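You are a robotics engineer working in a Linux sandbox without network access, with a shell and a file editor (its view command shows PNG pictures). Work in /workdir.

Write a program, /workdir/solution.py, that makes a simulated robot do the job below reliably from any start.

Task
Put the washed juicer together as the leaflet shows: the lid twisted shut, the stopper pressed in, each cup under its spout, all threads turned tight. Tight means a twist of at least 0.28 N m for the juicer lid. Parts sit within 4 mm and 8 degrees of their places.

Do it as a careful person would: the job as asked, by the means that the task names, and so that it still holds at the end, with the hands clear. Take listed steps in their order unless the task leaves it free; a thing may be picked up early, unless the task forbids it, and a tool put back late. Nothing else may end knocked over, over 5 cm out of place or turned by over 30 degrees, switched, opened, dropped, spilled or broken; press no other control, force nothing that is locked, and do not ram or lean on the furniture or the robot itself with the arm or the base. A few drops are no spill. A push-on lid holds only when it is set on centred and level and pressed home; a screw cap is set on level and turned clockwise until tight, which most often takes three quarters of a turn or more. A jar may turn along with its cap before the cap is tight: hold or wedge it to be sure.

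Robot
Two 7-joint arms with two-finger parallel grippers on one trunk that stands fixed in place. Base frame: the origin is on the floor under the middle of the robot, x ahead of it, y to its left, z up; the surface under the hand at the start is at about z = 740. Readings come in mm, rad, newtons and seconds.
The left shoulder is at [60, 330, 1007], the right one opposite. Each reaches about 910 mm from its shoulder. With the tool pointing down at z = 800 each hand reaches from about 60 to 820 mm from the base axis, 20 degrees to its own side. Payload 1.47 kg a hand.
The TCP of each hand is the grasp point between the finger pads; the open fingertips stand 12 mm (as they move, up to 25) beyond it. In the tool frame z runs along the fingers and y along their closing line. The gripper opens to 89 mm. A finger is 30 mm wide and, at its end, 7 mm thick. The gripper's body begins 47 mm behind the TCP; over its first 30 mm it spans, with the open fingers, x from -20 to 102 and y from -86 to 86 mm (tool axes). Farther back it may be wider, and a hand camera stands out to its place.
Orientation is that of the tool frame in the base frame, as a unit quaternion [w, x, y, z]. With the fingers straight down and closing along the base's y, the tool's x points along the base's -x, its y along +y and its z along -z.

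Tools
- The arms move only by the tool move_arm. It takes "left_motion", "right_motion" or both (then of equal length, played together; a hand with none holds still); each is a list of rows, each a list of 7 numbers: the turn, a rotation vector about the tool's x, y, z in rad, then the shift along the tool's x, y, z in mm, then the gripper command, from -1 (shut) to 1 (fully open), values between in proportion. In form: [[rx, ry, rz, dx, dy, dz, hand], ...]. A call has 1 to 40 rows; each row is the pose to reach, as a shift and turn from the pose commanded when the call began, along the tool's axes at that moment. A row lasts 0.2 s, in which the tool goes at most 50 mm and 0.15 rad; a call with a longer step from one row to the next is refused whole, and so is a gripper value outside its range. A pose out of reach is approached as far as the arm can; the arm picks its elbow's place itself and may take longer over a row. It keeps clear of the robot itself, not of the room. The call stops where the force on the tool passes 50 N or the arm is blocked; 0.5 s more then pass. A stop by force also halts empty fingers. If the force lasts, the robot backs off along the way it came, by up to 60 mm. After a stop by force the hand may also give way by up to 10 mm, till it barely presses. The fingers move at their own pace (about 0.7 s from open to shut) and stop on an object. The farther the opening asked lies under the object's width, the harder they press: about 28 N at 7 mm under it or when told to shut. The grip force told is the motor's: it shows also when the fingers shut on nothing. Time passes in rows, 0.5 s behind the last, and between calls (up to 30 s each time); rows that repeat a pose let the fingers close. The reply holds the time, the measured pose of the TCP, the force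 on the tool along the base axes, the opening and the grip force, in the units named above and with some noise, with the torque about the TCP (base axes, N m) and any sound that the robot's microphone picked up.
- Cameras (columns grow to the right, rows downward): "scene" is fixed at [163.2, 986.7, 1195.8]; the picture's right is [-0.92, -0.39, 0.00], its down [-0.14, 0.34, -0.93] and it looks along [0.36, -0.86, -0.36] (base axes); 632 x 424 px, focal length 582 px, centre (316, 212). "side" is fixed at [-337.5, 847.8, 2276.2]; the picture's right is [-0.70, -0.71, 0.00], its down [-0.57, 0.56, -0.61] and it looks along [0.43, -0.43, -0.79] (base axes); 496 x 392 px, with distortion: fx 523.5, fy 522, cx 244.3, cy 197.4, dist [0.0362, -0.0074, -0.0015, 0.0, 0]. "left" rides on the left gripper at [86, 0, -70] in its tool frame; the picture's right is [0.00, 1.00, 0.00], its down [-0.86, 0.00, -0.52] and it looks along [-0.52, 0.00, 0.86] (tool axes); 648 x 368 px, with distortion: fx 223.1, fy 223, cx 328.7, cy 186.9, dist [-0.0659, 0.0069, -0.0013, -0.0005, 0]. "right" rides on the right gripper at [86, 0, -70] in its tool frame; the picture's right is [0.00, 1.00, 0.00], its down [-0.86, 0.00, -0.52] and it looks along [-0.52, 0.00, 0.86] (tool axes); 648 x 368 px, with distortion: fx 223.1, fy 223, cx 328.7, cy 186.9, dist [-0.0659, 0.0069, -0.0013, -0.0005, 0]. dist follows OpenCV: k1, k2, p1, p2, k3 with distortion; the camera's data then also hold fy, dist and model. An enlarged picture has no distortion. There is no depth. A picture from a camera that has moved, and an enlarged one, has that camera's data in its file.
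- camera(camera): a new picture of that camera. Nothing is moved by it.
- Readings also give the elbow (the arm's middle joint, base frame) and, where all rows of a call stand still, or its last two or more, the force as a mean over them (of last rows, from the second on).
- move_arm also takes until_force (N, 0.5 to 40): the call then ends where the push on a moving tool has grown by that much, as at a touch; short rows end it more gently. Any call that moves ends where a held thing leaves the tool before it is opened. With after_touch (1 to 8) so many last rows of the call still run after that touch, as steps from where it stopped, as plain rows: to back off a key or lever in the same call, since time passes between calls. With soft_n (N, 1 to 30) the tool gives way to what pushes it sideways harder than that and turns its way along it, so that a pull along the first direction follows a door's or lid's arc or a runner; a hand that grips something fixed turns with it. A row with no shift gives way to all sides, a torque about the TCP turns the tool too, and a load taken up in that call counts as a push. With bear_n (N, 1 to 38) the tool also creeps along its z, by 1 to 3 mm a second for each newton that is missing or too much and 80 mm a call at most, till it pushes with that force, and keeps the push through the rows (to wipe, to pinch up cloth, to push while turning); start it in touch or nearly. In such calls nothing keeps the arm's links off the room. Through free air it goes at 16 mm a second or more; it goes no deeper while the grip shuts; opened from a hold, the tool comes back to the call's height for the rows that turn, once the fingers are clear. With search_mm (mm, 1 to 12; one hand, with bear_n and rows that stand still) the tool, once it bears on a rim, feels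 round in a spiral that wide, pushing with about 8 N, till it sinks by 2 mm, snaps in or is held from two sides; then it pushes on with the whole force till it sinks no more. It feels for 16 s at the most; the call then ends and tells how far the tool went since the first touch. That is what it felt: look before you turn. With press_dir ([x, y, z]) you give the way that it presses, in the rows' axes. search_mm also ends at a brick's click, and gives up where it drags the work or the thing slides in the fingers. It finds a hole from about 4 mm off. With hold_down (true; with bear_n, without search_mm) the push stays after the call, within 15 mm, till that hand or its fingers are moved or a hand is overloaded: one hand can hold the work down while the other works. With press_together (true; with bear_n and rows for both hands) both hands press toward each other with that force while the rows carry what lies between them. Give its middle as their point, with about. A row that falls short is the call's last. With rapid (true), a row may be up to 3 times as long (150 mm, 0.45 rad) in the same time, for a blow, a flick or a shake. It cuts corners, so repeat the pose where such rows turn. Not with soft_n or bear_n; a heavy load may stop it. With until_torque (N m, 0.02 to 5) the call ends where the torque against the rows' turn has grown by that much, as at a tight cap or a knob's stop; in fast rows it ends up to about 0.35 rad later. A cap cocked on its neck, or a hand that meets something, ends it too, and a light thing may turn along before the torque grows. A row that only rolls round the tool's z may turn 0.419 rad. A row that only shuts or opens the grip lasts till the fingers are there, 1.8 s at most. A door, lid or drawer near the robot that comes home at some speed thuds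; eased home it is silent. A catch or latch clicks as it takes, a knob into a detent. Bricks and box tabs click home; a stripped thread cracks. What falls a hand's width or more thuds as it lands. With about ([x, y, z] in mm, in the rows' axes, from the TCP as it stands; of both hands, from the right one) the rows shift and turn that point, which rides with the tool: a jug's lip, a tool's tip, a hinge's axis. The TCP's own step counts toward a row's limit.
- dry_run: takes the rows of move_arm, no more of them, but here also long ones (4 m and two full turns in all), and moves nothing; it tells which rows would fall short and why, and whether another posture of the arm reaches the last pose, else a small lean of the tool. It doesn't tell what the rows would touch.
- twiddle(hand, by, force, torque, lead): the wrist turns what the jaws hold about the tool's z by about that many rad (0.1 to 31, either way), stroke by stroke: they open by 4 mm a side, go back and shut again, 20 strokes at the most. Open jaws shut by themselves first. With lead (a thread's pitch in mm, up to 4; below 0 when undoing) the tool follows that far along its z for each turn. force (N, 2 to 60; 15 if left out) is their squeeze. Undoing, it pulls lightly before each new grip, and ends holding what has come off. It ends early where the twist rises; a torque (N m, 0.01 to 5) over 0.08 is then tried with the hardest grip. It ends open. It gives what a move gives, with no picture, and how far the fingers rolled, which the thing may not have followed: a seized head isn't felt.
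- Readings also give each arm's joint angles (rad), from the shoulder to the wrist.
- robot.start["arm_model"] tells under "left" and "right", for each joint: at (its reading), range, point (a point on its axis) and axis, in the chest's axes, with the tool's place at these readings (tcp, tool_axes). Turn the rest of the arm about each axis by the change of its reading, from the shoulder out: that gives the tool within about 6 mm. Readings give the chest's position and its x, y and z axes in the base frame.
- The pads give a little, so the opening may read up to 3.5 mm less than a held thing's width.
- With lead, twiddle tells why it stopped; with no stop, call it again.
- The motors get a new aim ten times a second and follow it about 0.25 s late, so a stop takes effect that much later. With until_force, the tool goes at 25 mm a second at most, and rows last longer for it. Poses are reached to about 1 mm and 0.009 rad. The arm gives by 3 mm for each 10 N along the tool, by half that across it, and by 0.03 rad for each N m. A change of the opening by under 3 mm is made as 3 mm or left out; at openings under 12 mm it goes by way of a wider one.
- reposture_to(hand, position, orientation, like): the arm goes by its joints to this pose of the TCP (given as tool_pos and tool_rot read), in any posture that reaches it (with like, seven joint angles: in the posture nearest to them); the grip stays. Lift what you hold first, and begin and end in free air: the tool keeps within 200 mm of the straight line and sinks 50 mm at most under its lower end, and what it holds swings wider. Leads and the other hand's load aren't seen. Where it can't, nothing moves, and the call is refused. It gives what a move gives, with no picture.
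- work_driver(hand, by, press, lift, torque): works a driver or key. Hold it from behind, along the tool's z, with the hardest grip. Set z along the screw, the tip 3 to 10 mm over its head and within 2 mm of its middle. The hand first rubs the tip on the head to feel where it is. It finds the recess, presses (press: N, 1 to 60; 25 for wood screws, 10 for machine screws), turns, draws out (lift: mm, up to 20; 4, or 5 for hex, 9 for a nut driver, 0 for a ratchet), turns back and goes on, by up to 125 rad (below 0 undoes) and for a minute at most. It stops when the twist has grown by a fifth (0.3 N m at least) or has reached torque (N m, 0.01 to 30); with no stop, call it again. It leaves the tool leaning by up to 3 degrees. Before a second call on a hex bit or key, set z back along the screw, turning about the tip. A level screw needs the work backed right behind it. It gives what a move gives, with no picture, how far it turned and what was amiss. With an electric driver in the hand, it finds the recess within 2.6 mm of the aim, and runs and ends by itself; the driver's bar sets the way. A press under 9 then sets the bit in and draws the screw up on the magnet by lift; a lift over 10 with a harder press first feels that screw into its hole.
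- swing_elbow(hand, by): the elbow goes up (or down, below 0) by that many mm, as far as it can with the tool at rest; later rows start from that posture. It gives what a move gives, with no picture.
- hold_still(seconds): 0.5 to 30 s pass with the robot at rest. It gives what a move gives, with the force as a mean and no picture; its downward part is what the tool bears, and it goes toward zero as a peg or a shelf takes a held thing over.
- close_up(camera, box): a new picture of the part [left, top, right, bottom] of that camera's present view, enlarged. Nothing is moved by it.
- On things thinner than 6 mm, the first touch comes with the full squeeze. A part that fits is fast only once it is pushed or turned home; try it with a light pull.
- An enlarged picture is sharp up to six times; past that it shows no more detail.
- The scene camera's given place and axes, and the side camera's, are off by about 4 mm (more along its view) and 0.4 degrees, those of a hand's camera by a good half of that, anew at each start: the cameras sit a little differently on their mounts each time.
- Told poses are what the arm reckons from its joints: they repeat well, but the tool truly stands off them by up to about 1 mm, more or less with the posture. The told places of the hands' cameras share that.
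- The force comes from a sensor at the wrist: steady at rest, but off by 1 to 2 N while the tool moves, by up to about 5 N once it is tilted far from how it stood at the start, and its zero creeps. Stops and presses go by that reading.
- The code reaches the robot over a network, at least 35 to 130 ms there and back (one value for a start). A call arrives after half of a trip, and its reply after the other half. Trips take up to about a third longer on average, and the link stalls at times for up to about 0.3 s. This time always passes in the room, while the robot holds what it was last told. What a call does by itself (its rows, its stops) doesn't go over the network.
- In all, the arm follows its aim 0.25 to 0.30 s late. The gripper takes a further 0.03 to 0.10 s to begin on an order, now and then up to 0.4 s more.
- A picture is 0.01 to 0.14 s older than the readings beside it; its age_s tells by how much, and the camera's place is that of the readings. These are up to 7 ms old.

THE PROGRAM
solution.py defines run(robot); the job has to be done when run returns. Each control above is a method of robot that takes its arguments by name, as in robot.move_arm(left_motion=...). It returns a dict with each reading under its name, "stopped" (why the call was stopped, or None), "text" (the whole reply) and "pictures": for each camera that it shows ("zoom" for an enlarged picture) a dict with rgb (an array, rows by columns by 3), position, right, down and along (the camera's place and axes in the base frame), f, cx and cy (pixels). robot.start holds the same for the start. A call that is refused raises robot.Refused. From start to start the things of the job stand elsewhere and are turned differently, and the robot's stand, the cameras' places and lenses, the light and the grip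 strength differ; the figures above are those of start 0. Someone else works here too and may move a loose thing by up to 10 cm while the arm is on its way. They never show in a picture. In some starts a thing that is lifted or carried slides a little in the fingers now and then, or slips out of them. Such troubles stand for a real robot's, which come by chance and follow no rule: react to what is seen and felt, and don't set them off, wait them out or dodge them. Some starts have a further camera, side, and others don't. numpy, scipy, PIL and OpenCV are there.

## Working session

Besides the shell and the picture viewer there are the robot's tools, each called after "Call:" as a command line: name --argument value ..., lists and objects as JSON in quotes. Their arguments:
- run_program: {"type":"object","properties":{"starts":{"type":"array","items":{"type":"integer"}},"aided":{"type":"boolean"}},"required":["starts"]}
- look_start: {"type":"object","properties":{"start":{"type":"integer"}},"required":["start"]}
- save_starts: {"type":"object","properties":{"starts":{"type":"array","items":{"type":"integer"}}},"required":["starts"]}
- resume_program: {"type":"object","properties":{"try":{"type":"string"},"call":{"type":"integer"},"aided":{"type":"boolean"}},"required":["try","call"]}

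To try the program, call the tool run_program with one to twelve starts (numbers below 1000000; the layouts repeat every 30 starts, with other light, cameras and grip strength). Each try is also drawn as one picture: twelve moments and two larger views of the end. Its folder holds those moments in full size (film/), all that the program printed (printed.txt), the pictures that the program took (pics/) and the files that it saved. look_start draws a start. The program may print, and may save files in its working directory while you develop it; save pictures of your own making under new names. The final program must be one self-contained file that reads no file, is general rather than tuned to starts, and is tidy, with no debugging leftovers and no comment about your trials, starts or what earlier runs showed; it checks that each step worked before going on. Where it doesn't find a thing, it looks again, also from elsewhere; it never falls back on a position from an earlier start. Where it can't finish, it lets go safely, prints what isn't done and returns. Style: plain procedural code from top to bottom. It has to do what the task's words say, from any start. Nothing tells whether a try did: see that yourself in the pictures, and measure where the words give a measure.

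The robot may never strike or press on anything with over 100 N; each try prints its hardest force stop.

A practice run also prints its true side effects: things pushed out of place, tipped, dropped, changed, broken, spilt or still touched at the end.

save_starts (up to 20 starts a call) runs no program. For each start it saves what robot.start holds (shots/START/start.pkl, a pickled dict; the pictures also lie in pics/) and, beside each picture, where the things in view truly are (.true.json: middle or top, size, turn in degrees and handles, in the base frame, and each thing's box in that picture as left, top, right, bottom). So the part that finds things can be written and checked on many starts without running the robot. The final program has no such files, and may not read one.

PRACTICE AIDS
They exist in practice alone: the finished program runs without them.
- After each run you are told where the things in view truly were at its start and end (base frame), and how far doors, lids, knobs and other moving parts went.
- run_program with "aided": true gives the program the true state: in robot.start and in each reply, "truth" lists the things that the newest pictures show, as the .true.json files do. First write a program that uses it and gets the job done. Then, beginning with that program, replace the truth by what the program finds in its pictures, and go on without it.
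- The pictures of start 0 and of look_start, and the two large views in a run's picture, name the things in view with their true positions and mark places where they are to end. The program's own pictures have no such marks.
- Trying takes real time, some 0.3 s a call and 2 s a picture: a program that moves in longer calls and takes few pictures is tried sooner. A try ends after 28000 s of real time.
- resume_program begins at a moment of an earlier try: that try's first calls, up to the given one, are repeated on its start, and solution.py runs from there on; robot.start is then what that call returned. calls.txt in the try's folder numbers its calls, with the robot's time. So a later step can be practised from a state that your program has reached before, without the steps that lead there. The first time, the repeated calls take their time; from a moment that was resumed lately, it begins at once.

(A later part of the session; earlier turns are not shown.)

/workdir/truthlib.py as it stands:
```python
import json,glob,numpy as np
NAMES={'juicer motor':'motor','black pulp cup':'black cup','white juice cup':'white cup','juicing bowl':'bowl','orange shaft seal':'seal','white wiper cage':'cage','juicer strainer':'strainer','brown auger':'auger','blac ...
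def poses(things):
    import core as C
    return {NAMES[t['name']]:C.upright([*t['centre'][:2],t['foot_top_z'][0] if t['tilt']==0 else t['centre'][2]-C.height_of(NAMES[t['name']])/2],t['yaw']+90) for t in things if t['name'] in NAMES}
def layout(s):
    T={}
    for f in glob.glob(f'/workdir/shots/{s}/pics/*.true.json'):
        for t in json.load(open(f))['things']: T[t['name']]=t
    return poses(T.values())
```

```bash
cd /workdir && ls && wc -l src/*.py core.py && cat build.sh && cat stub.py && cat dev.py
```

```text
__pycache__
build.sh
core.py
dev.py
dropdata.py
e1.py
e2.py
e3.py
e4.py
e5.py
e6.py
e7.py
e8.py
ed.py
ev.sh
ev2.sh
fall.py
fstat.py
inject.py
kin.py
lib.py
lst.py
lst2.py
lst3.py
m.png
m2.png
m_left.png
m_right.png
mont.py
mounts.pkl
pics
pt.sh
runs
shots
show.py
show2.py
solution.py
src
src_tmp
src_v1
start0
stub.py
t1.py
t10.py
t11.py
t12.py
t13.py
t14.py
t15.py
t2.py
t3.py
t4.py
t5.py
t6.py
t7.py
t8.py
t9.py
tools.py
tplan.py
truthlib.py
tune.pkl
tune.py
vt.py
   116 src/a_base.py
   233 src/b_parts.py
   267 src/c_plan.py
   167 src/d_move.py
   334 src/e_see.py
   187 src/f_find.py
   301 src/g_job.py
  1605 core.py
  3210 total
cd /workdir; cat src/*.py > core.py
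import sys; sys.path.insert(0,'/workdir')
import core, dev
def run(robot): dev.run(core, robot)
"""Development hooks: log views, fits and touches against the truth."""
import pickle, numpy as np, time, os, sys, traceback
np.set_printoptions(precision=1,suppress=True,linewidth=200)
import truthlib
from scipy.spatial.transform import Rotation as Rot
def six(T): return np.r_[T[:3,3],Rot.from_matrix(T[:3,:3]).as_rotvec(degrees=True)]
def hook(C):
    W=C.world; S=dict(log=[],n=0,truth={},out=open('dev.txt','w'),fits=[],snap={},seen={},inhand={},elbow=dict(left=(0,0),right=(0,0)),tilt={},rawall={})
    def say(*a): print(f"[{S['n']}]",*a,file=S['out'],flush=True)
    S['say']=say
    def caller(d=2): return sys._getframe(d).f_code.co_name
    def chain(): 
        f=sys._getframe(2); o=[]
        while f and len(o)<3:
            if f.f_code.co_name not in('play','call','<genexpr>','wrapped','fit','look','<lambda>'): o.append(f.f_code.co_name)
            f=f.f_back
        return '<'.join(o)
    call0=C.call
    T0=time.time()
    def call(control,**k):
        if S['n']>S.get('cap',1500) or time.time()-T0>1800: raise RuntimeError('dev cap')
        try: r=call0(control,**k)
        except C.Refusal as e: say('REFUSED',chain(),str(e)[:200]); raise
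        S['n']+=1
        if control=='reposture_to':
            h=k['hand']; d=np.abs(np.array(r[h+'_joint angles'])-k['like']).max(); txt=[l[:200] for l in r['text'].split('\n') if any(w in l for w in('stopped','heard','reach','left the','leant','short','block'))]
            if d>0.1 or txt: say('POSTURE',chain(),h,'off %.2f'%d,txt)
        if 'truth' in r:
            new=truthlib.poses(r['truth']); cur=S.get('cur')
            for h in C.HANDS:
                n=W['holding'][h]
                if not n: S['inhand'].pop(h,None); continue
                S['taken']=True
                for t in r['truth']:
                    if truthlib.NAMES.get(t['name'])==n:
                        now=np.r_[C.carried(C.inverse(C.tool(h)),np.array(t['centre'])),t['tilt']]; was=S['inhand'].setdefault(h,now)
                        if np.linalg.norm((now-was)[:3])>3: say('SLID',n,'tool frame',now-was,'base',C.tool(h)[:3,:3]@(now-was)[:3],'z',t['centre'][2],chain()); S['inhand'][h]=now
            for t in r['truth']:
                n=truthlib.NAMES.get(t['name'])
                if n and n in S['truth'] and not(n==cur and S.get('taken')):
                    d=(new[n]-S['truth'][n])[:3,3]
                    if np.linalg.norm(d)>4: say('MOVED',n,d,'to',new[n][:3,3],'tilt',t['tilt'],'last seen at call',S['seen'].get(n),'during',cur,chain())
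                if n: S['seen'][n]=S['n']
                if n and t['tilt']>12 and S['tilt'].get(n)!=t['tilt']: S['tilt'][n]=t['tilt']; say('TILTED',t)
            S['truth'].update(new); S['raw']=r['truth']; S.setdefault('rawall',{}).update({truthlib.NAMES.get(t['name']):t for t in r['truth']})
        if control=='close_up': S['pic']=r['pictures']['zoom']
        if control=='move_arm':
            h='left' if 'left_motion' in k else 'right'
            txt=[l for l in r['text'].split('\n') if any(w in l for w in('stopped','heard','reach','went','sank','left the','leant','felt','slid','drag','short','block'))]
            if len(k)>1 or txt:
                n=W['holding'][h]; ft=(C.tool(h)@W['load'])[2,3] if n else C.tool(h)[2,3]
                say(chain(),h,{a:b for a,b in k.items() if 'motion' not in a and a!='press_dir'},'foot' if n else 'tcp','%.1f'%ft,'F',np.array(r[h+'_force']),'Tz %.2f'%r[h+'_ft_torque'][2],'op %.1f'%r[h+'_opening'],' / '.join(t.replace('the force on the tool changed by as much as was asked','touch').replace("; the commanded pose now lies on the row's line, as far along as the hand has come",'')[:260] for t in txt))
        if control=='hold_still':
            for h in C.HANDS:
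                if W['holding'][h]: say(chain(),h,'foot %.1f'%(C.tool(h)@W['load'])[2,3],'F',np.array(r[h+'_mean force']),'Tz %.2f'%r[h+'_ft_torque'][2])
        for h in C.HANDS:
            if h+'_elbow' in r: S['elbow'][h]=max(S['elbow'][h],(r[h+'_elbow'][1]*C.SIDE[h] if S['n']>4 else 0,S['n']))
        return r
    C.call=call
    look0=C.look
    def look(hand,pts):
        v=look0(hand,pts); p=S['pic']; v['id']=len(S['log'])
        S['log'].append(dict(tag=caller(),dist=C.carried(C.inverse(v['camera']),pts)[:,2].mean(),n=S['n'],hand=hand,pic={k:p[k] for k in('rgb','position','right','down','along','f','cx','cy')},tool={h:C.tool(h) for h in C.HANDS},opening={h:C.opening(h) for h in C.HANDS},mount=W['mount'][hand],truth=dict(S['truth']),raw=S.get('raw'),holding=dict(W['holding'])))
        return v
    C.look=look
    fit0=C.fit
    def fit(views,model,pose,spread,others,*a):
        F,m=fit0(views,model,pose,spread,others,*a); who=caller()
        if who in('fit_loose','fit_fallen'): who=caller(3)
        if who in('<listcomp>','fit_loose'): who=caller(4)
        if who in('<listcomp>',): who=caller(5)
        if who not in('hunt','hunt_fallen','examine'):
            n=list(model)[0]; T=S['log'][views[-1]['id']]['truth'].get(n); P=F@model[n]; mid=C.carried(P,C.UP*C.height_of(n)/2)
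            e='' if T is None else 'err %s yaw %.1f lean %.1f'%(np.r_[mid[:2],P[2,3]]-T[:3,3],C.wrap(C.yaw_of(P)-C.yaw_of(T)),C.lean_of(P))
            say(f'#{len(S["fits"])}',who,n,'mark %.2f'%m,'chg',six(C.inverse(pose)@F),e)
            S['fits'].append(dict(who=who,ids=[v['id'] for v in views],model=dict(model),pose=pose,spread=spread,others=dict(others),a=a,F=F,mark=m))
        return F,m
    C.fit=fit
    fp=C.fit_part
    def fit_part(name):
        say('=====',name,'t=%.0f'%W['reading']['time'],'wall %.0f'%(time.time()-T0)); S['cur']=name; S['taken']=False
        S['snap'][S['n']]={k:(dict(v) if isinstance(v,dict) else v) for k,v in W.items() if k not in('robot','reading')}
        try: return fp(name)
        except C.Setback as e: say('SETBACK',name,e); raise
    C.fit_part=fit_part
    pg=C.plan_grip
    def plan_grip(*a,**k):
        p=pg(*a,**k)
        if p: G=W['poses'][a[0]]@p['grasp']; say('plan',p['hand'],'heading %.0f tilt %.0f turn %.0f cost %.1f'%(C.yaw_of(G),C.lean_of(G),p['turn'],p['cost']))
        return p
    C.plan_grip=plan_grip
    pr=C.plan_aside
    def plan_aside(*a,**k):
        p=pr(*a,**k)
        if p: G=W['poses'][a[0]]@p['grasp']; H=p['rest']@p['grasp']; say('RIGHTING',a[0],p['hand'],'slant',p['slant'],'width',p['width'],'from %.0f/%.0f to %.0f/%.0f'%(C.yaw_of(G),C.lean_of(G),C.yaw_of(H),C.lean_of(H)),'at',p['rest'][:3,3],'relay' if C.toppled(p['rest']) else 'upright','cost %.1f'%p['cost'])
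        else: say('RIGHTING none',a[0])
        return p
    C.plan_aside=plan_aside
    ex=C.examine
    def examine(name,place):
        P,m=ex(name,place); t=[t for t in S.get('raw') or [] if truthlib.NAMES.get(t['name'])==name]
        S['fits'].append(dict(who='examine',ids=[len(S['log'])-2,len(S['log'])-1],model=C.alone(name),pose=P,place=place,spread=None,others=C.scene([name]),a=(),F=P,mark=m))
        T=S['rawall'].get(name)
        say(f'#{len(S["fits"])-1} EXAMINE',name,'at',place,'mark %.2f tilt %.0f'%(m,np.degrees(np.arccos(P[2,2]))),'' if T is None else ('true tilt',T['tilt'],'err',C.middle_of(name,P)-T['centre']))
        return P,m
    C.examine=examine
    su=C.set_aside
    def set_aside(name):
        try: su(name)
        except C.Setback as e: say('SETBACK set_aside',e); raise
    C.set_aside=set_aside
    def save():
        pickle.dump(dict(log=S['log'],fits=S['fits'],snap=S['snap'],worktop=W['worktop'],table=W['table']),open('log.pkl','wb'))
    return S,save
def run(C,robot):
    S,save=hook(C)
    try: C.run(robot)
    except Exception: traceback.print_exc(file=sys.stdout)
    finally: S['say']('end',list(C.world['fitted']),'table',C.world['table'],'elbow',S['elbow']); save()
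```

```bash
cd /workdir && cat src/a_base.py src/b_parts.py
```

```text
"""Put a slow juicer together in the order of its leaflet.

Lengths are in mm and angles in degrees unless a name says otherwise. A pose is
a 4 x 4 matrix. A part's frame lies in the middle of its foot with z up; the
motor's x points away from its switch and its y towards the pulp side.
"""
import functools
import itertools

import cv2
import numpy as np
from scipy.optimize import least_squares
from scipy.spatial.transform import Rotation

HANDS = ("left", "right")
OTHER = {"left": "right", "right": "left"}
SIDE = {"left": 1, "right": -1}
UP = np.array([0.0, 0.0, 1.0])
FULL_OPENING = 89.0
TABLE = 740.0
TRAY_FLOOR = 4.0
TIGHT = 0.39
LONGEST_STRETCH = 640.0
CAMERA_PLACE = np.array([86.0, 0.0, -70.0])
CAMERA_AXES = np.array([[0.0, 1.0, 0.0], [-0.855, 0.0, -0.518], [-0.518, 0.0, 0.855]]).T
# Colours next to the worktop's: log red/green, log blue/green and log brightness, then the spread of each.
COLOURS = {"black": (-0.27, 0.36, -1.15, 0.12, 0.14, 0.65), "grey": (-0.26, 0.33, -0.28, 0.12, 0.14, 0.5),
           "white": (-0.26, 0.33, 0.4, 0.12, 0.14, 0.5), "orange": (0.44, -0.65, -0.95, 0.16, 0.33, 0.8),
           "amber": (0.11, -0.35, -0.55, 0.13, 0.3, 0.55), "brown": (0.12, 0.06, -1.35, 0.14, 0.16, 0.7),
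           "red": (0.8, 0.29, -1.0, 0.3, 0.17, 0.65), "pitch": (-0.27, 0.35, -2.6, 0.14, 0.16, 0.6)}
GOOD_MARK = 0.33
FAIR_MARK = 0.23
RANDOM = np.random.default_rng(0)
REST_JOINTS = np.array([0.0, -0.8, 0.0, 2.2, 0.0, 1.7, 0.0])

# What is known at the moment: filled by run() and kept up to date by every step.
world = {}


class Setback(Exception):
    """A step did not work out; the message says how."""


class Refusal(Setback):
    """The robot refused a call, and nothing has moved."""


# ---------------------------------------------------------------- geometry

def unit(vector):
    return vector / np.linalg.norm(vector, axis=-1, keepdims=True)


def wrap(angle):
    return (angle + 180.0) % 360.0 - 180.0


def rotation(vector):
    return Rotation.from_rotvec(vector, degrees=True).as_matrix()


def frame(place=(0, 0, 0), axes=np.eye(3)):
    pose = np.eye(4)
    pose[:3, :3], pose[:3, 3] = axes, place
    return pose


def upright(place=(0, 0, 0), yaw=0.0):
    cos, sin = np.cos(np.radians(yaw)), np.sin(np.radians(yaw))
    return frame(place, [[cos, -sin, 0], [sin, cos, 0], [0, 0, 1]])


def shifted(pose, shift):
    return frame(pose[:3, 3] + shift, pose[:3, :3])


def at_height(pose, z):
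    return shifted(pose, UP * (z - pose[2, 3]))


def nudged(pose, change):
    """The pose shifted along and turned about its own axes; several changes give several poses."""
    step = np.zeros((*change.shape[:-1], 4, 4))
    step[..., :3, :3], step[..., :3, 3], step[..., 3, 3] = rotation(change[..., 3:]), change[..., :3], 1
    return pose @ step


def carried(pose, points):
    return np.asarray(points) @ pose[:3, :3].T + pose[:3, 3]


def inverse(pose):
    return np.linalg.inv(pose)


def bearing(vector):
    return np.degrees(np.arctan2(vector[1], vector[0]))


def yaw_of(pose):
    return bearing(pose[:3, 0])


def lean_of(pose):
    return np.degrees(np.arccos(min(1.0, abs(pose[2, 2]))))


def apart(first, second):
    return np.linalg.norm(first[:3, 3] - second[:3, 3])


def pointing(heading, tilt):
    """Tool axes: fingers down but tilted towards the heading, where the camera is."""
    return rotation(UP * heading) @ rotation([0, -tilt, 0]) @ np.diag([1.0, -1.0, -1.0])


# ---------------------------------------------------------------- the parts

def path(corners, facing=0, spacing=2.5):
    """Edge points along a chain of corners, as rows of place, tangent and the side they are seen from.

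    With facing 1 an anticlockwise chain counts only where its outside faces the camera, with -1 only elsewhere.
    """
    rows = []
    for start, end in itertools.pairwise(np.array(corners, float)):
        count, along = max(1, round(np.linalg.norm(end - start) / spacing)), unit(end - start)
        rows += [(*(start + (end - start) * (k + 0.5) / count), *along, *(facing * np.cross(along, UP)))
                 for k in range(count)]
    return np.array(rows)


def outline(corners, z, facing=0, spacing=2.5):
    return path([(*corner, z) for corner in (*corners, corners[0])], facing, spacing)


def arc(radius, angles, x=0.0, y=0.0):
    return np.c_[x + radius * np.cos(np.radians(angles)), y + radius * np.sin(np.radians(angles))]


def ring(radius, z, facing=0, x=0.0, y=0.0):
    count = int(np.clip(radius * 2, 32, 90))
    return outline(arc(radius / np.cos(np.pi / count), np.arange(count) * 360 / count, x, y), z, facing, 100)


def oblong(half_x, half_y, x=0.0, y=0.0):
    return np.array([(1, 1), (-1, 1), (-1, -1), (1, -1)]) * (half_x, half_y) + (x, y)


def tube(inner, outer, bottom, top, x=0.0, y=0.0):
    return (x, y, inner, outer, bottom, top)


def spots(radius, z, count=8, x=0.0, y=0.0):
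    return np.c_[arc(radius, np.arange(count) * 360 / count, x, y), np.full(count, z)]


def box(half_x, half_y, bottom, top):
    corners = oblong(half_x, half_y)
    return [*(outline(corners, z, 0, 1.5) for z in (bottom, top)), *(path([(*at, bottom), (*at, top)], 0, 1.5) for at in corners)]


def on_its_side(tilt, colour, painted, *profile, faint=False):
    """How a round part with this profile of radii and heights looks when it has toppled, and at what tilt it rests."""
    radii, heights = np.transpose(profile)
    return dict(rests=[(each, 0) for each in range(tilt, 45, -16)], faint=faint, lines=[],
                rings=[(*corner, 0) for corner in profile],
                flanks=[(*low, *high) for low, high in itertools.pairwise(profile) if high[1] > low[1] + 5],
                paint=[(colour, np.vstack([spots(np.interp(z, heights, radii), z, 12) for z in painted]))])


QUARTER = np.linspace(0, 90, 6)
PLATE = np.vstack([arc(32, QUARTER, 34, 113), arc(32, QUARTER + 90, -34, 113),
                   arc(50, QUARTER + 180, -16, -95), arc(50, QUARTER + 270, 16, -95)])
THREAD = np.arange(0, 361, 6)
CUP = dict(body=[tube(27, 29, 0, 100)], rings=[(26.5, 100, 0), (29, 99.5, -1), (29, 0.5, 1)], flanks=[(29, 4, 29, 96)],
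           entry=14, push=3, grip=dict(width=58, low=62, gap=14))

# body: tubes that fill the part; opaque: those that hide things, if not all do.
# rings (radius, z, facing), flanks (two corners of the profile) and lines: the edges that pictures show.
# cradle: how much of it the tray's holder hides. paint: a colour and places where it shows.
# seat: the part's place on the motor; entry: where it starts to go in.
PARTS = {
    "motor": dict(
        body=[tube(0, 61, 10, 105), tube(0, 57, 105, 125), tube(0, 49, 125, 131), tube(0, 5, 131, 170),
              tube(0, 64, 0, 9, y=80), tube(0, 64, 0, 9, y=-80)],
        rings=[(50, 130, -1), (50, 125, 1), (58, 124.5, 0)], symmetry=360,
        lines=[outline(PLATE, 9.5, -1, 5), outline(PLATE, 0, 1, 5), outline(arc(5.3, np.arange(6) * 60), 170, 0, 1.3),
               ring(32.5, 13, 0, y=105), ring(32.5, 13, 0, y=-105)],
        paint=[("red", spots(57, 122)), ("black", spots(35, 131)), ("orange", spots(2, 129, x=-55))],
        alike=(0, 180)),
    "black cup": dict(CUP, seat=(0, 105, 10), paint=[("pitch", np.r_[spots(10, 100), spots(20, 100)])],
                      fallen=on_its_side(90, "black", (20, 50, 80), (29, 0.5), (29, 99.5))),
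    "white cup": dict(CUP, seat=(0, -105, 10), paint=[("grey", np.r_[spots(20, 100), spots(27.7, 100)])],
                      fallen=on_its_side(90, "white", (20, 50, 80), (29, 0.5), (29, 99.5))),
    "bowl": dict(
        body=[tube(55, 58, 0, 66), tube(0, 17, 10, 24, y=72), tube(0, 17, 10, 24, y=-72),
              tube(0, 15, 10, 36, y=99), tube(0, 12, 10, 36, y=-98)],
        opaque=[tube(10, 57, 0, 7), *(tube(0, 16, 10, 23, y=y) for y in (70, 80, 90, 99)),
                *(tube(0, 11, 10, 23, y=-y) for y in (65, 75, 85, 95, 104)),
                tube(8, 11, 10, 35, y=-98), *(tube(0, 5.5, 10, 35, x, 99) for x in (-11, -4, 4, 11))],
        rings=[(58.4, 8, 0), (58.3, 66, 0), (55, 66.3, 0), (9, 12, 0)],
        lines=[ring(11.5, 36, -1, y=-98), ring(7.5, 36, 0, y=-98), outline(oblong(16.7, 6.3, y=99), 36, -1, 2),
               outline(oblong(14.7, 4.5, y=99), 36, 0, 2),
               *(path([(side * half, y - side * 14, 24), (side * half, y + side * 14, 24)], -1, 2)
                 for half, y in ((16, 76), (11, -76)) for side in (1, -1))],
        paint=[("black", np.r_[spots(8, 24, 4, y=82), spots(6, 24, 4, y=-80)])],
        seat=(0, 0, 125), entry=170, push=8, twist=4, symmetry=360, alike=(0, 180),
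        grip=dict(wall=56.5, width=4, low=42, gap=16, tilts=(0,), headings=(-30, -15, 0, 15, 30))),
    "seal": dict(
        body=[tube(7.5, 16, 0, 9)], rings=[(7.5, 9, 0), (16, 9, 0)], paint=[("orange", spots(12, 9))],
        seat=(0, 0, 137), entry=170, push=25, grip=dict(width=32, low=1, gap=12)),
    "stopper": dict(
        body=[tube(0, 7, 0, 9), tube(0, 11, 9, 26)], opaque=[tube(0, 7, 0, 9), tube(0, 11, 10, 24)],
        rings=[(11, 24.5, -1), (10.8, 10, 1), (6.8, 1.5, 1)], flanks=[(11, 11, 11, 23)],
        paint=[("orange", np.r_[spots(3, 26, 4), spots(8, 26)])],
        fallen=on_its_side(90, "orange", (14, 20), (6.8, 0.5), (6.8, 9), (11, 9.5), (11, 25.3)),
        seat=(0, -98, 152), entry=161, push=28, held_down=True, snaps=True, grip=dict(width=22, low=12, gap=12)),
    "gate": dict(
        body=[tube(0, 6, 0, 36, x=x) for x in (-7, 0, 7)], opaque=[tube(0, 6, 22, 34, x=x) for x in (-7, 0, 7)],
        lines=[outline(oblong(12.6, 5.6), 35.3, -1, 1.3), outline(oblong(12.6, 5.6), 22.7, 1, 1.3),
               outline(oblong(12.8, 2.8), 0.3, 1, 1.3),
               *(path([(x, y, 1), (x, y, 21)], 0, 2) for x, y in oblong(12.8, 2.8))], cradle=13,
        paint=[("orange", [(*corner, 36) for corner in (*oblong(10, 3), *oblong(3, 3))])],
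        fallen=dict(rests=list(itertools.product((50, 72, 90, 108), (0, 90))), faint=True,
                    lines=box(12.8, 5.8, 22.3, 35.7) + box(12.8, 2.8, 0.3, 22),
                    paint=[("orange", [(*at, z) for z in (26, 32) for at in (*oblong(7, 6), *oblong(13, 2))])]),
        seat=(0, 99, 149), entry=161, push=8, symmetry=180, held_down=True,
        grip=dict(width=12, across=26, low=22, gap=12, headings=(0, 90, 180, 270))),
    "cage": dict(
        body=[tube(50, 54, 55, 65), tube(41, 54, 0, 4)],
        rings=[(54.4, 64.7, 0), (50, 63.7, 0), (54.4, 3.8, 0), (40.4, 3.8, 0)],
        lines=[path([(x, y, 10), (x, y, 50)], 0, 4) for x, y in (*oblong(51, 3.5), *oblong(3.5, 51))],
        paint=[("white", np.r_[spots(52, 65), spots(47, 4)]),
               ("orange", [(51 * side, 5.5 * side, z) for side in (1, -1) for z in (15, 25, 35, 45)])], alike=(0, 90),
        fallen=dict(rests=[(90, 0)], lines=[], paint=[("white", np.r_[spots(54, 60, 24), spots(54, 2, 24)])]),
        seat=(0, 0, 137), entry=191, push=6, symmetry=180, nested=True,
        grip=dict(wall=52, width=5, low=47, gap=14,
                  headings=(30, 45, 60, 120, 135, 150, 210, 225, 240, 300, 315, 330))),
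    "strainer": dict(
        body=[tube(46, 48, 48, 76), tube(40, 44, 30, 48), tube(35, 39, 15, 30), tube(31, 34, 0, 15)],
        rings=[(46, 76, 0), (48.5, 76, -1), (46, 47, -1), (48.5, 46, 1), (29.5, 7.5, 0)],
        paint=[("amber", np.r_[spots(47, 76, 12), spots(45.5, 66, 12)])],
        fallen=on_its_side(69, "amber", (53, 68), (31, 0), (33, 7.5), (47, 45.9), (48.5, 46), (48.5, 76)),
        seat=(0, 0, 137), entry=202, push=6, nested=True, grip=dict(wall=46.5, width=4, low=58, gap=14)),
    "auger": dict(
        body=[tube(0, 24, 8, 62), tube(0, 19, 0, 66), tube(0, 10, 66, 81)], opaque=[tube(0, 19, 0, 66), tube(0, 10, 66, 80)],
        rings=[(10, 80.3, 0), (19, 66, 0)],
        lines=[path(np.c_[arc(25, -90 - THREAD), 62 - THREAD * 17 / 360]), path([(0, -19, 64), (0, -25, 63)], 0, 0.6)],
        paint=[("brown", spots(16, 66, 12))],
        fallen=on_its_side(86, "brown", (10, 25, 40, 55), (19, 0.5), (19, 66), (10, 66.1), (10, 80.5), faint=True),
        seat=(0, 0, 146), entry=170, push=8, twist=33, symmetry=360, grip=dict(width=20, low=67.5, gap=14)),
    "lid": dict(
        body=[tube(0, 61.5, 0, 53), tube(18.5, 22, 53, 108)], opaque=[tube(24, 59, 49, 52), tube(58, 61, 2, 50)],
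        rings=[(62.5, 51.7, 0), (19, 108, 0), (22.5, 108, 0), (62.6, 10.5, 1), (62, 1.5, 1), (22.5, 52, 1)],
        flanks=[(22.3, 58, 22.3, 104)],
        paint=[("grey", np.r_[spots(36, 53), spots(52, 53)])],
        seat=(0, 0, 181), entry=191, push=5, thread=5, grip=dict(width=44, low=58, gap=14)),
    "hopper": dict(
        body=[tube(18.5, 26.5, 0, 21), tube(28, 37, 21, 31), tube(38, 48, 31, 42)],
        opaque=[tube(20, 26, 0, 17), tube(28, 34, 17, 25), tube(35, 41, 25, 32), tube(42, 47, 32, 39)],
        rings=[(49.8, 41.3, 0), (24, 19.5, 0), (19.3, 18, 0)], paint=[("black", np.r_[spots(30, 24), spots(43, 37)])],
        fallen=on_its_side(61, "black", (8, 30, 38), (26.5, 0), (26.5, 17), (49.8, 41.3)),
        seat=(0, 0, 273), entry=289, push=8, grip=dict(funnel=(48, 41), width=4, gap=16, tilts=(45,))),
    "pusher": dict(
        body=[tube(0, 17, 0, 56), tube(0, 22, 56, 60), tube(0, 13, 60, 92)],
        opaque=[tube(0, 17, 0, 56), tube(0, 22, 57, 59), tube(0, 13, 60, 88)],
        rings=[(22, 59.5, -1), (22, 57, 1), (13.4, 89, 0), (17, 0.3, 1)],
        flanks=[(13, 63, 13, 86), (17.2, 3, 17.2, 54)],
        paint=[("red", np.r_[spots(7, 92, 4), spots(18, 60)])],
        fallen=on_its_side(85, "red", (15, 40, 75), (17.1, 0.5), (17.1, 56), (22, 57), (22, 59.5), (13, 60), (13, 91),
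                           faint=True),
        seat=(0, 0, 238), entry=295, push=6, grip=dict(width=26, low=65, gap=12)),
}
ORDER = list(PARTS)[1:]
UNDER_LID = ("seal", "cage", "strainer", "auger")


def height_of(name):
    return max(piece[5] for piece in PARTS[name]["body"])


def radius_of(name):
    return max(np.hypot(piece[0], piece[1]) + piece[3] for piece in PARTS[name]["body"])


def girth(name):
    return max(outer for x, y, _, outer, *_ in PARTS[name]["body"] if abs(x) + abs(y) == 0)


def floor_under(name):
    return world["table"] + (0 if name == "motor" else TRAY_FLOOR)


def looks_of(name, fallen):
    return {**PARTS[name], "cradle": -np.inf, **PARTS[name].get("fallen", {})} if fallen else PARTS[name]


@functools.cache
def edges_of(name, fallen=False):
    looks = looks_of(name, fallen)
    return np.vstack([ring(*each) for each in looks.get("rings", [])] + looks.get("lines", []))


@functools.cache
def hull_of(name):
    """Points on the outside of a part."""
    return np.vstack([spots(outer, z, 24, x, y) for x, y, _, outer, *ends in PARTS[name]["body"] for z in ends])


def middle_of(name, pose):
    return carried(pose, UP * height_of(name) / 2)


def lowest(name, pose):
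    return carried(pose, hull_of(name))[:, 2].min()


def toppled(pose):
    return pose[2, 2] < 0.8


def seat_of(name):
    """Where a part belongs; the spouts' parts go with the bowl, which has some play on the motor."""
    base = world["poses"]["motor"]
    if PARTS[name].get("held_down") and "bowl" in world["fitted"]:
        base = pose_of("bowl") @ inverse(frame(PARTS["bowl"]["seat"]))
    return base @ frame(PARTS[name]["seat"])


def pose_of(name):
    """Where a part is; fitted parts ride on the motor."""
    if name in world["fitted"]:
        return world["poses"]["motor"] @ world["fitted"][name]
    return world["poses"][name]


def columns(without=()):
    """The things around as rows of x, y, inner radius, outer radius and top."""
    rows = [(*point[:2], 0, 60, np.inf) for point in world["pressing"].values()]
    for name in set(world["poses"]) - set(without):
        pose = pose_of(name)
        for x, y, inner, outer, bottom, top in PARTS[name]["body"]:
            rise = outer * np.sin(np.radians(lean_of(pose)))
            for z in (bottom, (bottom + top) / 2, top) if toppled(pose) else (top,):
                place = carried(pose, (x, y, z))
                rows.append((place[0], place[1], inner * (not toppled(pose)), outer, place[2] + rise))
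    return np.array(rows).reshape(-1, 5)
```

```bash
cd /workdir && cat src/c_plan.py src/d_move.py
```

```text
# ---------------------------------------------------------------- reach, room and grips

def shoulder(hand):
    return np.array([60.0, 330.0 * SIDE[hand], 1007.0])


def azimuth(hand, place):
    return bearing(place[:2] - shoulder(hand)[:2])


def fingertip(opening):
    """How far the fingertips stand beyond the TCP."""
    return np.sqrt(55.0 ** 2 - (opening / 2 - 9) ** 2) - 30.0


@functools.lru_cache
def gripper_points(opening):
    """Points on the outside of the gripper and the wrist, in the tool frame."""
    tip, half, knuckle = fingertip(opening), opening / 2, 56 + 0.36 * opening
    slices = [(tip, half, half + 7), (tip - 9, half, half + 8), (tip - 18, half, half + 14),
              (tip - 30, half, half + 14), (tip - 45, half, half + 24), (-45, half, knuckle), (-65, half, knuckle)]
    points = [(x, side * y, z) for z, near, far in slices for y in np.linspace(near, far, 4)
              for x in (-15, 0, 15) for side in (-1, 1)]
    for xs, y, zs in (((-25, 0, 30), 52, (-47, -80)), ((-58,), 40, (-80, -120)), ((60, 85, 110), 25, (-60, -95)),
                      ((-60, 0, 60), 55, (-160, -250))):
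        points += list(itertools.product(xs, np.linspace(-y, y, 5), zs))
    return np.array(points)


def room(points, things):
    """The least gap between these points and the things."""
    away = np.hypot(points[:, :1] - things[:, 0], points[:, 1:2] - things[:, 1])
    beside = np.maximum(np.where(things[:, 2] > 0, things[:, 2] - away, -np.inf), away - things[:, 3])
    return np.maximum(beside, points[:, 2:] - things[:, 4]).min(initial=np.inf)


def arm_shape(hand, pose):
    """The distance from shoulder to wrist and the forearm's direction, with the elbow up."""
    along = pose[:3, 2]
    flange = pose[:3, 3] - 247 * along - shoulder(hand)
    forearm = unit(flange)
    for _ in range(3):
        wrist = flange - 76 * unit(forearm - along * (forearm @ along))
        stretch = np.linalg.norm(wrist)
        cosine = (stretch ** 2 + 351.0 ** 2 - 298.0 ** 2) / (2 * 351.0 * stretch)
        dip = np.arccos(np.clip(cosine, -1, 1)) + 0.22
        forearm = unit(wrist) * np.cos(dip) - unit(UP - wrist * wrist[2] / stretch ** 2) * np.sin(dip)
    return stretch, forearm


def strain(hand, pose):
    """How awkward a tool pose is for the arm; infinite if it is out of reach or swings the wrist out to a wall."""
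    stretch, forearm = arm_shape(hand, pose)
    bend = np.degrees(np.arccos(forearm @ pose[:3, 2]))
    bent_back = pose[:3, 2] @ unit(UP - forearm * forearm[2])
    roll = abs(wrap(yaw_of(pose) - azimuth(hand, pose[:3, 3])))
    tip, flange = SIDE[hand] * pose[1, 3], SIDE[hand] * (pose[1, 3] - 247 * pose[1, 2])
    if not (230 < stretch < LONGEST_STRETCH and 15 < bend < 130 and roll < 135 and bent_back < 0.15
            and flange < max(tip, 330) + 60 and pose[0, 2] > -0.5):
        return np.inf
    return ((max(0, stretch - 605) / 30) ** 2 + (max(0, 320 - stretch) / 60) ** 2
            + (max(0, 35 - bend) / 12) ** 2 + (roll / 90) ** 4 + (roll / 120) ** 2)


def within_reach(hand, pose):
    """The pose, drawn towards the shoulder at the same height if it is too far out."""
    for _ in range(3):
        excess = max(0.0, arm_shape(hand, pose)[0] - LONGEST_STRETCH)
        pose = shifted(pose, unit((shoulder(hand) - pose[:3, 3]) * (1, 1, 0)) * excess)
    return pose


def arm_places(hand, joints):
    """The tool's pose and the elbow's place at these joint angles."""
    arm, poses = world["arms"][hand], [frame(UP * shoulder(hand)[2])]
    turns = rotation(np.degrees(joints - arm["at"])[:, None] * arm["axis"])
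    for point, turn in zip(np.array(arm["point"]), turns):
        poses.append(poses[-1] @ frame(point - turn @ point, turn))
    return poses[-1] @ frame(arm["tcp"], np.transpose(arm["tool_axes"])), carried(poses[3], arm["point"][3])


def posture(hand, pose, joints):
    """Joint angles near these that reach the pose with the elbow up and not out towards a wall."""
    def misfit(trial):
        reached, elbow = arm_places(hand, trial)
        outward = SIDE[hand] * (elbow - shoulder(hand))[1]
        return np.r_[(reached - pose)[:3].ravel() * np.tile((40, 40, 40, 0.3), 3), trial - joints,
                     trial[[0, 2, 4]] * (0.2, 0.9, 0.2), max(0, outward - 10) / 25]

    low, high = np.transpose(world["arms"][hand]["range"])
    return least_squares(misfit, np.clip(joints, low + 0.1, high - 0.1), bounds=(low + 0.05, high - 0.05), xtol=1e-3).x


def grasp_in_part(name, tilt, side):
    """The tool's pose in the part's frame for a grip with heading 0."""
    grip = PARTS[name]["grip"]
    axes = pointing(0, tilt)
    tip = fingertip(grip["width"])
    cos, sin = np.cos(np.radians(tilt)), np.sin(np.radians(tilt))
    if "funnel" in grip:
        radius, z = grip["funnel"]
        axes = axes @ rotation(UP * 90 * side)
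        return frame(np.array([-radius, 0, z]) + axes[:, 2] * (20 - tip), axes)
    if "wall" in grip:
        depth = grip_depth(name) + 6 * sin
        back, ahead = depth * sin / cos, cos * min(30, depth / max(sin, 0.01))
        corner = ((back - ahead) / 2, side * grip["wall"], height_of(name) - depth)
    else:
        corner = (max(min(25 * sin - 15 * cos, -4), 12 - 30 * cos), 0, grip["low"])
    return frame(corner - axes @ (-15, 0, tip), axes)


def grip_depth(name):
    """How far a part can slide before it leaves the fingers."""
    return height_of(name) - PARTS[name]["grip"].get("low", height_of(name) - 20)


def passing_height(name, place):
    """The height at which a part's foot passes over all that stands around a place."""
    things = columns(without=[name])
    near = np.hypot(*(things[:, :2] - place[:2]).T) < things[:, 3] + radius_of(name) + 25
    return things[near, 4].max(initial=world["table"] + 25) + 12


def lifted(name, pose):
    """The part's pose when it is lifted clear of all that stands around."""
    return shifted(pose, UP * (passing_height(name, pose[:3, 3]) - lowest(name, pose)))


def rim_point(name):
    """Where the free hand holds the bowl down while this part goes into its spout."""
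    return carried(pose_of("bowl"), (0, -56.5 * np.sign(PARTS[name]["seat"][1]), height_of("bowl")))


def end_cost(hand, name, pose, grasp, opening, things, wanted):
    """The cost of holding a part at this pose and straight above it."""
    tool_pose = pose @ grasp
    cost = strain(hand, tool_pose) + 30 * any(apart(tool_pose, failed) < 15 and np.allclose(tool_pose[:3, :3], failed[:3, :3], atol=0.25)
                                              for failed in world["failed grips"])
    if cost < np.inf:
        cost += strain(hand, lifted(name, pose) @ grasp)
    if cost < np.inf:
        gap = room(carried(tool_pose, gripper_points(opening)), things)
        cost += np.inf if gap < wanted - 8 else (max(0, wanted - gap) / 3) ** 2
    return cost


def plan_grip(name, hands=HANDS):
    """The best hand, its grasp in the part's frame, the part's width there and its turn on the seat."""
    part, grip = PARTS[name], PARTS[name]["grip"]
    source, seat = world["poses"][name], seat_of(name)
    if "symmetry" not in part:
        source = source @ upright(yaw=-yaw_of(source))
    things = at_seat = columns(without=[name])
    if part.get("held_down"):
        at_seat = np.vstack([things, [*rim_point(name)[:2], 0, 70, np.inf]])
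    if "wall" in grip:
        at_seat = things[:0]
    if apart(source, seat) < 20:
        things = at_seat
    headings = grip.get("headings", range(0, 360, 15))
    turns = range(0, 360, part.get("symmetry", 15))
    sides = (1, -1) if "wall" in grip or "funnel" in grip else (1,)
    best = (np.inf, None)
    for hand, tilt, side in itertools.product(hands, grip.get("tilts", range(0, 51, 5)), sides):
        base = tilt / 6.0 + (tilt / 20.0) ** 2 + 2 * (SIDE[hand] * (source[1, 3] - seat[1, 3]) < 0)
        if SIDE[hand] * part["seat"][1] < 0 or base > best[0]:
            continue
        level = grasp_in_part(name, tilt, side)
        setting = {}
        for heading in headings:
            crosswise = "across" in grip and heading % 180 == 90
            width = grip["across"] if crosswise else grip["width"]
            grasp = upright(yaw=heading) @ level
            taking = base + 3 * crosswise + end_cost(hand, name, source, grasp, width + grip["gap"], things, 12)
            for turn in turns if taking < best[0] else ():
                key = (heading + turn) % 360
                if key not in setting:
                    setting[key] = end_cost(hand, name, seat, upright(yaw=key) @ level, width + 8, at_seat, 8)
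                if taking + setting[key] < best[0]:
                    in_part = inverse(world["poses"][name]) @ source @ grasp
                    best = (taking + setting[key], dict(hand=hand, grasp=in_part, width=width, cost=taking + setting[key],
                                                        turn=turn + yaw_of(world["poses"][name]) - yaw_of(source)))
    return best[1]


def way_out(name, pose, grasp):
    """The shift that takes the open fingers clear of a part that they stand around."""
    grip = PARTS[name]["grip"]
    if "funnel" in grip:
        return (pose @ grasp)[:3, 2] * -34
    way = -(pose @ grasp)[:3, 2] if toppled(pose) and "wall" not in grip else pose[:3, 2]
    fingers = carried(pose @ grasp, gripper_points(grip["width"]))
    return way * ((carried(pose, hull_of(name)) @ way).max() + 14 - (fingers @ way).min())


def loose_grasps(name, pose):
    """The ways to grip a part however it stands or lies, each with the part's width there and its slant against the part's axis."""
    grip = PARTS[name]["grip"]
    down = bearing(-pose[2, :3])
    if "wall" in grip or "funnel" in grip or not toppled(pose):
        ways = itertools.product(grip.get("headings", range(0, 360, 15)), grip.get("tilts", range(0, 61, 10)), (1, -1))
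    else:
        ways = [(round(down / 90) * 90 if "across" in grip else down, slant, 1) for slant in range(30, 91, 5)]
    for heading, slant, side in ways:
        width = grip["across"] if "across" in grip and heading % 180 == 90 else grip["width"]
        grasp = upright(yaw=heading) @ grasp_in_part(name, slant, side)
        tips = carried(pose @ grasp, np.c_[oblong(15, width / 2 + 7), np.full(4, fingertip(width))])
        sunk = max(0, lowest(name, pose) + 2 - tips[:, 2].min())
        deeper = min(sunk * np.tan(np.radians(slant)), grip.get("low", 4) - 4)
        for flip in (0, 180):
            yield shifted(grasp, pose[2, :3] * sunk - UP * deeper) @ upright(yaw=flip), width, slant
    for turn, tilt in itertools.product((90, -90), (-20, 0, 20)) if height_of(name) < 40 and toppled(pose) else ():
        axes = pointing(bearing(pose[:3, 2]) + turn, tilt)
        tip = (*middle_of(name, pose)[:2], lowest(name, pose) + 2 + abs(tilt) / 4)
        yield inverse(pose) @ frame(tip - axes[:, 2] * fingertip(height_of(name)), axes), height_of(name), 90


def plan_aside(name, hands=HANDS):
    """The best hand and grasp to take a part to a bare place, and its pose there: upright, or else lying handier."""
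    source, things = world["poses"][name], columns(without=[name])
    places = [place for place in np.unique(world["bare"], axis=0) if room(place[None], things) > max(60, radius_of(name) + 10)]
    places = sorted(places, key=lambda place: np.linalg.norm(place - source[:3, 3]))
    places = places[::len(places) // 12 + 1]
    lying = shifted(source, -middle_of(name, source) * (1, 1, 0) - UP * lowest(name, source))
    rests = [(0, upright(place, turn)) for place in places for turn in range(0, 360, 15)]
    rests += [(extra, upright(place, top - bearing(lying[:3, 2])) @ lying)
              for place in places for extra, top in ((25, 150), (25, 210), (35, 100), (35, 260)) if toppled(source)]

    def cost_at(hand, pose, grasp, opening):
        if SIDE[hand] * pose[1, 3] < -170 or strain(hand, pose @ grasp) == np.inf:
            return np.inf
        points = gripper_points(opening)
        if carried(pose @ grasp, points[points[:, 2] < -40])[:, 2].min() < world["table"] + 18:
            return np.inf
        outside = shifted(pose, way_out(name, pose, grasp))
        costs = [end_cost(hand, name, each, grasp, opening, things, 10) for each in (pose, outside)]
        return np.mean(costs) + (lean_of(pose @ grasp) / 25) ** 2

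    best = (np.inf, None)
    for hand, (grasp, width, slant) in itertools.product(hands, loose_grasps(name, source)):
        opening = width + PARTS[name]["grip"]["gap"]
        taking = cost_at(hand, source, grasp, opening)
        for extra, rest_pose in rests if taking < best[0] else ():
            cost = taking + extra + apart(source, rest_pose) / 200
            if cost < best[0] and (toppled(rest_pose) or slant < 70):
                cost += cost_at(hand, rest_pose, grasp, opening)
                if cost < best[0]:
                    best = (cost, dict(hand=hand, grasp=grasp, width=width, rest=rest_pose, cost=cost, slant=slant))
    return best[1]


def view_pose(hand, target, axes, distance):
    """A reachable tool pose near these axes from which the hand's camera looks at the target."""
    outward = upright(yaw=azimuth(hand, target))[:3, 1]
    things, points = columns(), gripper_points(FULL_OPENING)
    options = []
    for extra in range(-30, 61, 5):
        tilted = rotation(-outward * extra) @ axes
        for away in range(int(distance), 500, 20):
            pose = frame(target - tilted @ (CAMERA_PLACE + CAMERA_AXES[:, 2] * away), tilted)
            if room(carried(pose, points), things) > 25:
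                break
        options.append((strain(hand, pose) + abs(extra) / 8 + (away - distance) / 60, extra, pose))
    return within_reach(hand, min(options, key=lambda option: option[:2])[2])


# ---------------------------------------------------------------- moving

def call(control, **arguments):
    try:
        reply = getattr(world["robot"], control)(**arguments)
    except world["robot"].Refused as refusal:
        raise Refusal(f"{control} was refused: {refusal}") from refusal
    if "left_tool_pos" in reply:
        world["reading"] = reply
        world["snapped"] |= "heard: snap" in reply["text"]
    return reply


def tool(hand):
    w, x, y, z = world["reading"][hand + "_tool_rot"]
    return frame(world["reading"][hand + "_tool_pos"], Rotation.from_quat([x, y, z, w]).as_matrix())


def joints_of(hand):
    return np.array(world["reading"][hand + "_joint angles"])


def opening(hand):
    return world["reading"][hand + "_opening"]


def lose(name, how="is not where it was"):
    world["last seen"][name] = middle_of(name, world["poses"].pop(name))
    raise Setback(f"the {name} {how}")


def check_hold(hand, reply):
    name = world["holding"][hand]
    if name and ("left the tool" in reply["text"] or opening(hand) < world["asked"][hand] + 1):
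        world["holding"][hand], world["poses"][name] = None, tool(hand) @ world["load"]
        lose(name, "slipped out of the fingers")
    return reply


def check_arrival(hand, reply, goal):
    if reply["stopped"] or apart(tool(hand), goal) > 15:
        raise Setback(f"the {hand} arm did not get where it was sent")


def play(hand, poses, **options):
    """Send the tool through these poses in one call."""
    back = inverse(tool(hand))
    command = 2 * world["asked"][hand] / FULL_OPENING - 1
    rows = [[*Rotation.from_matrix((back @ pose)[:3, :3]).as_rotvec(), *(back @ pose)[:3, 3], command] for pose in poses]
    return check_hold(hand, call("move_arm", **{hand + "_motion": np.array(rows).tolist()}, **options))


def between(hand, start, goal, step):
    """Poses on the straight way; the tool rolls the way round that keeps its camera outward."""
    rolls = [azimuth(hand, pose[:3, 3]) + wrap(yaw_of(pose) - azimuth(hand, pose[:3, 3])) for pose in (start, goal)]
    first, last = (rotation(-UP * roll) @ pose[:3, :3] for roll, pose in zip(rolls, (start, goal)))
    lean = Rotation.from_matrix(last @ first.T).as_rotvec(degrees=True)
    count = int(max(apart(start, goal) / step, (abs(rolls[1] - rolls[0]) + np.linalg.norm(lean)) / 7.5)) + 1
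    return [frame(start[:3, 3] + (goal[:3, 3] - start[:3, 3]) * part,
                  rotation(UP * (rolls[0] + (rolls[1] - rolls[0]) * part)) @ rotation(lean * part) @ first)
            for part in np.arange(1, count + 1) / count]


def reposture(hand, goal, joints):
    x, y, z, w = Rotation.from_matrix(goal[:3, :3]).as_quat()
    reply = call("reposture_to", hand=hand, position=goal[:3, 3].tolist(), orientation=[w, x, y, z], like=joints.tolist())
    check_arrival(hand, check_hold(hand, reply), goal)


def follow(hand, poses):
    for first in range(0, len(poses), 40):
        piece = poses[first:first + 40]
        check_arrival(hand, play(hand, piece), piece[-1])


def follow_by_joints(hand, poses):
    """Follow poses in short joint moves; on a long way the elbow would otherwise wander off to the side."""
    for piece in np.array_split(poses, (len(poses) + 3) // 4):
        try:
            reposture(hand, piece[-1], posture(hand, piece[-1], joints_of(hand)))
        except Refusal:
            follow(hand, piece)


def move(hand, goal, step=38.0, exact=False):
    """Go straight to a pose through free air."""
    follow(hand, between(hand, tool(hand), goal, step))
    for _ in range(2):
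        if exact and apart(tool(hand), goal) > 0.3:
            play(hand, between(hand, tool(hand), goal, step))


def slide_way(hand):
    """The direction in the tool frame in which a held part would slide: down along the pads and out of them."""
    return unit(unit(tool(hand)[2, :3] * (-1, 0, -1)) + UP)


def hand_points(hand):
    """Points on the gripper and on what it holds, with room for that to slide, in the tool frame."""
    name, points = world["holding"][hand], gripper_points(opening(hand))
    if not name:
        return points
    hull = carried(world["load"], hull_of(name))
    return np.vstack([points, hull, hull + slide_way(hand) * min(grip_depth(name) - 6, 25)])


def travel(hand, goal):
    """Go to a pose over all that stands on the way."""
    start, points, things = tool(hand), hand_points(hand), columns(without=[world["holding"][hand]])
    solid = np.vstack([things[np.isfinite(things[:, 4])] * (1, 1, 0, 1, 1), (0, 0, 0, 2000, world["table"] + 8)])
    height = min(start[2, 3], goal[2, 3])
    for pose in [start] + between(hand, start, goal, 30):
        while room(carried(at_height(pose, height), points), solid) < 14:
            height += 5
    corners = [start, at_height(start, max(height, start[2, 3])), at_height(goal, max(height, goal[2, 3])), goal]
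    for leg, (first, last) in enumerate(itertools.pairwise(corners)):
        poses = [within_reach(hand, pose) for pose in between(hand, first, last, 38.0)]
        if leg == 1 and len(poses) > 2:
            follow_by_joints(hand, poses)
        elif not np.allclose(first, last, atol=0.01):
            follow(hand, poses)


def set_grip(hand, width):
    world["asked"][hand] = width
    play(hand, [tool(hand)])
    return opening(hand)


def rest(hand):
    """Draw the empty hand back out of the other one's way, into its usual posture."""
    goal = frame((260, 375 * SIDE[hand], 1130), pointing(0, 0))
    facing_back = abs(wrap(yaw_of(tool(hand)) - azimuth(hand, tool(hand)[:3, 3]))) > 140
    if apart(tool(hand), goal) > 20 and not facing_back:
        travel(hand, goal)
    if np.abs(joints_of(hand) - REST_JOINTS).max() > 0.9:
        reposture(hand, goal, REST_JOINTS)


def load_on(hand):
    """The force and the torque on the tool, read while it stands still."""
    reply = call("hold_still", seconds=0.5)
    return np.array(reply[hand + "_mean force"]), np.array(reply[hand + "_ft_torque"])


def feel_way(hand, shift, step, force):
    """Shift the tool in short steps until something pushes back; tells whether something did."""
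    goal = shifted(tool(hand), shift)
    poses = between(hand, tool(hand), goal, step)
    return any(play(hand, poses[first:first + 40], until_force=force)["stopped"] for first in range(0, len(poses), 40))


def bear(hand, poses, force, **options):
    """Go through these poses while pushing straight down."""
    return play(hand, poses, bear_n=force, press_dir=(-tool(hand)[2, :3]).tolist(), **options)


def unload(hand, free):
    """Give way until the force on the tool is what it was in free air."""
    for _ in range(5):
        force = load_on(hand)[0] - free
        if np.linalg.norm(force) < 2.0:
            return
        along = tool(hand)[:3, 2]
        play(hand, [shifted(tool(hand), 0.17 * (force + along * (force @ along)))])
```

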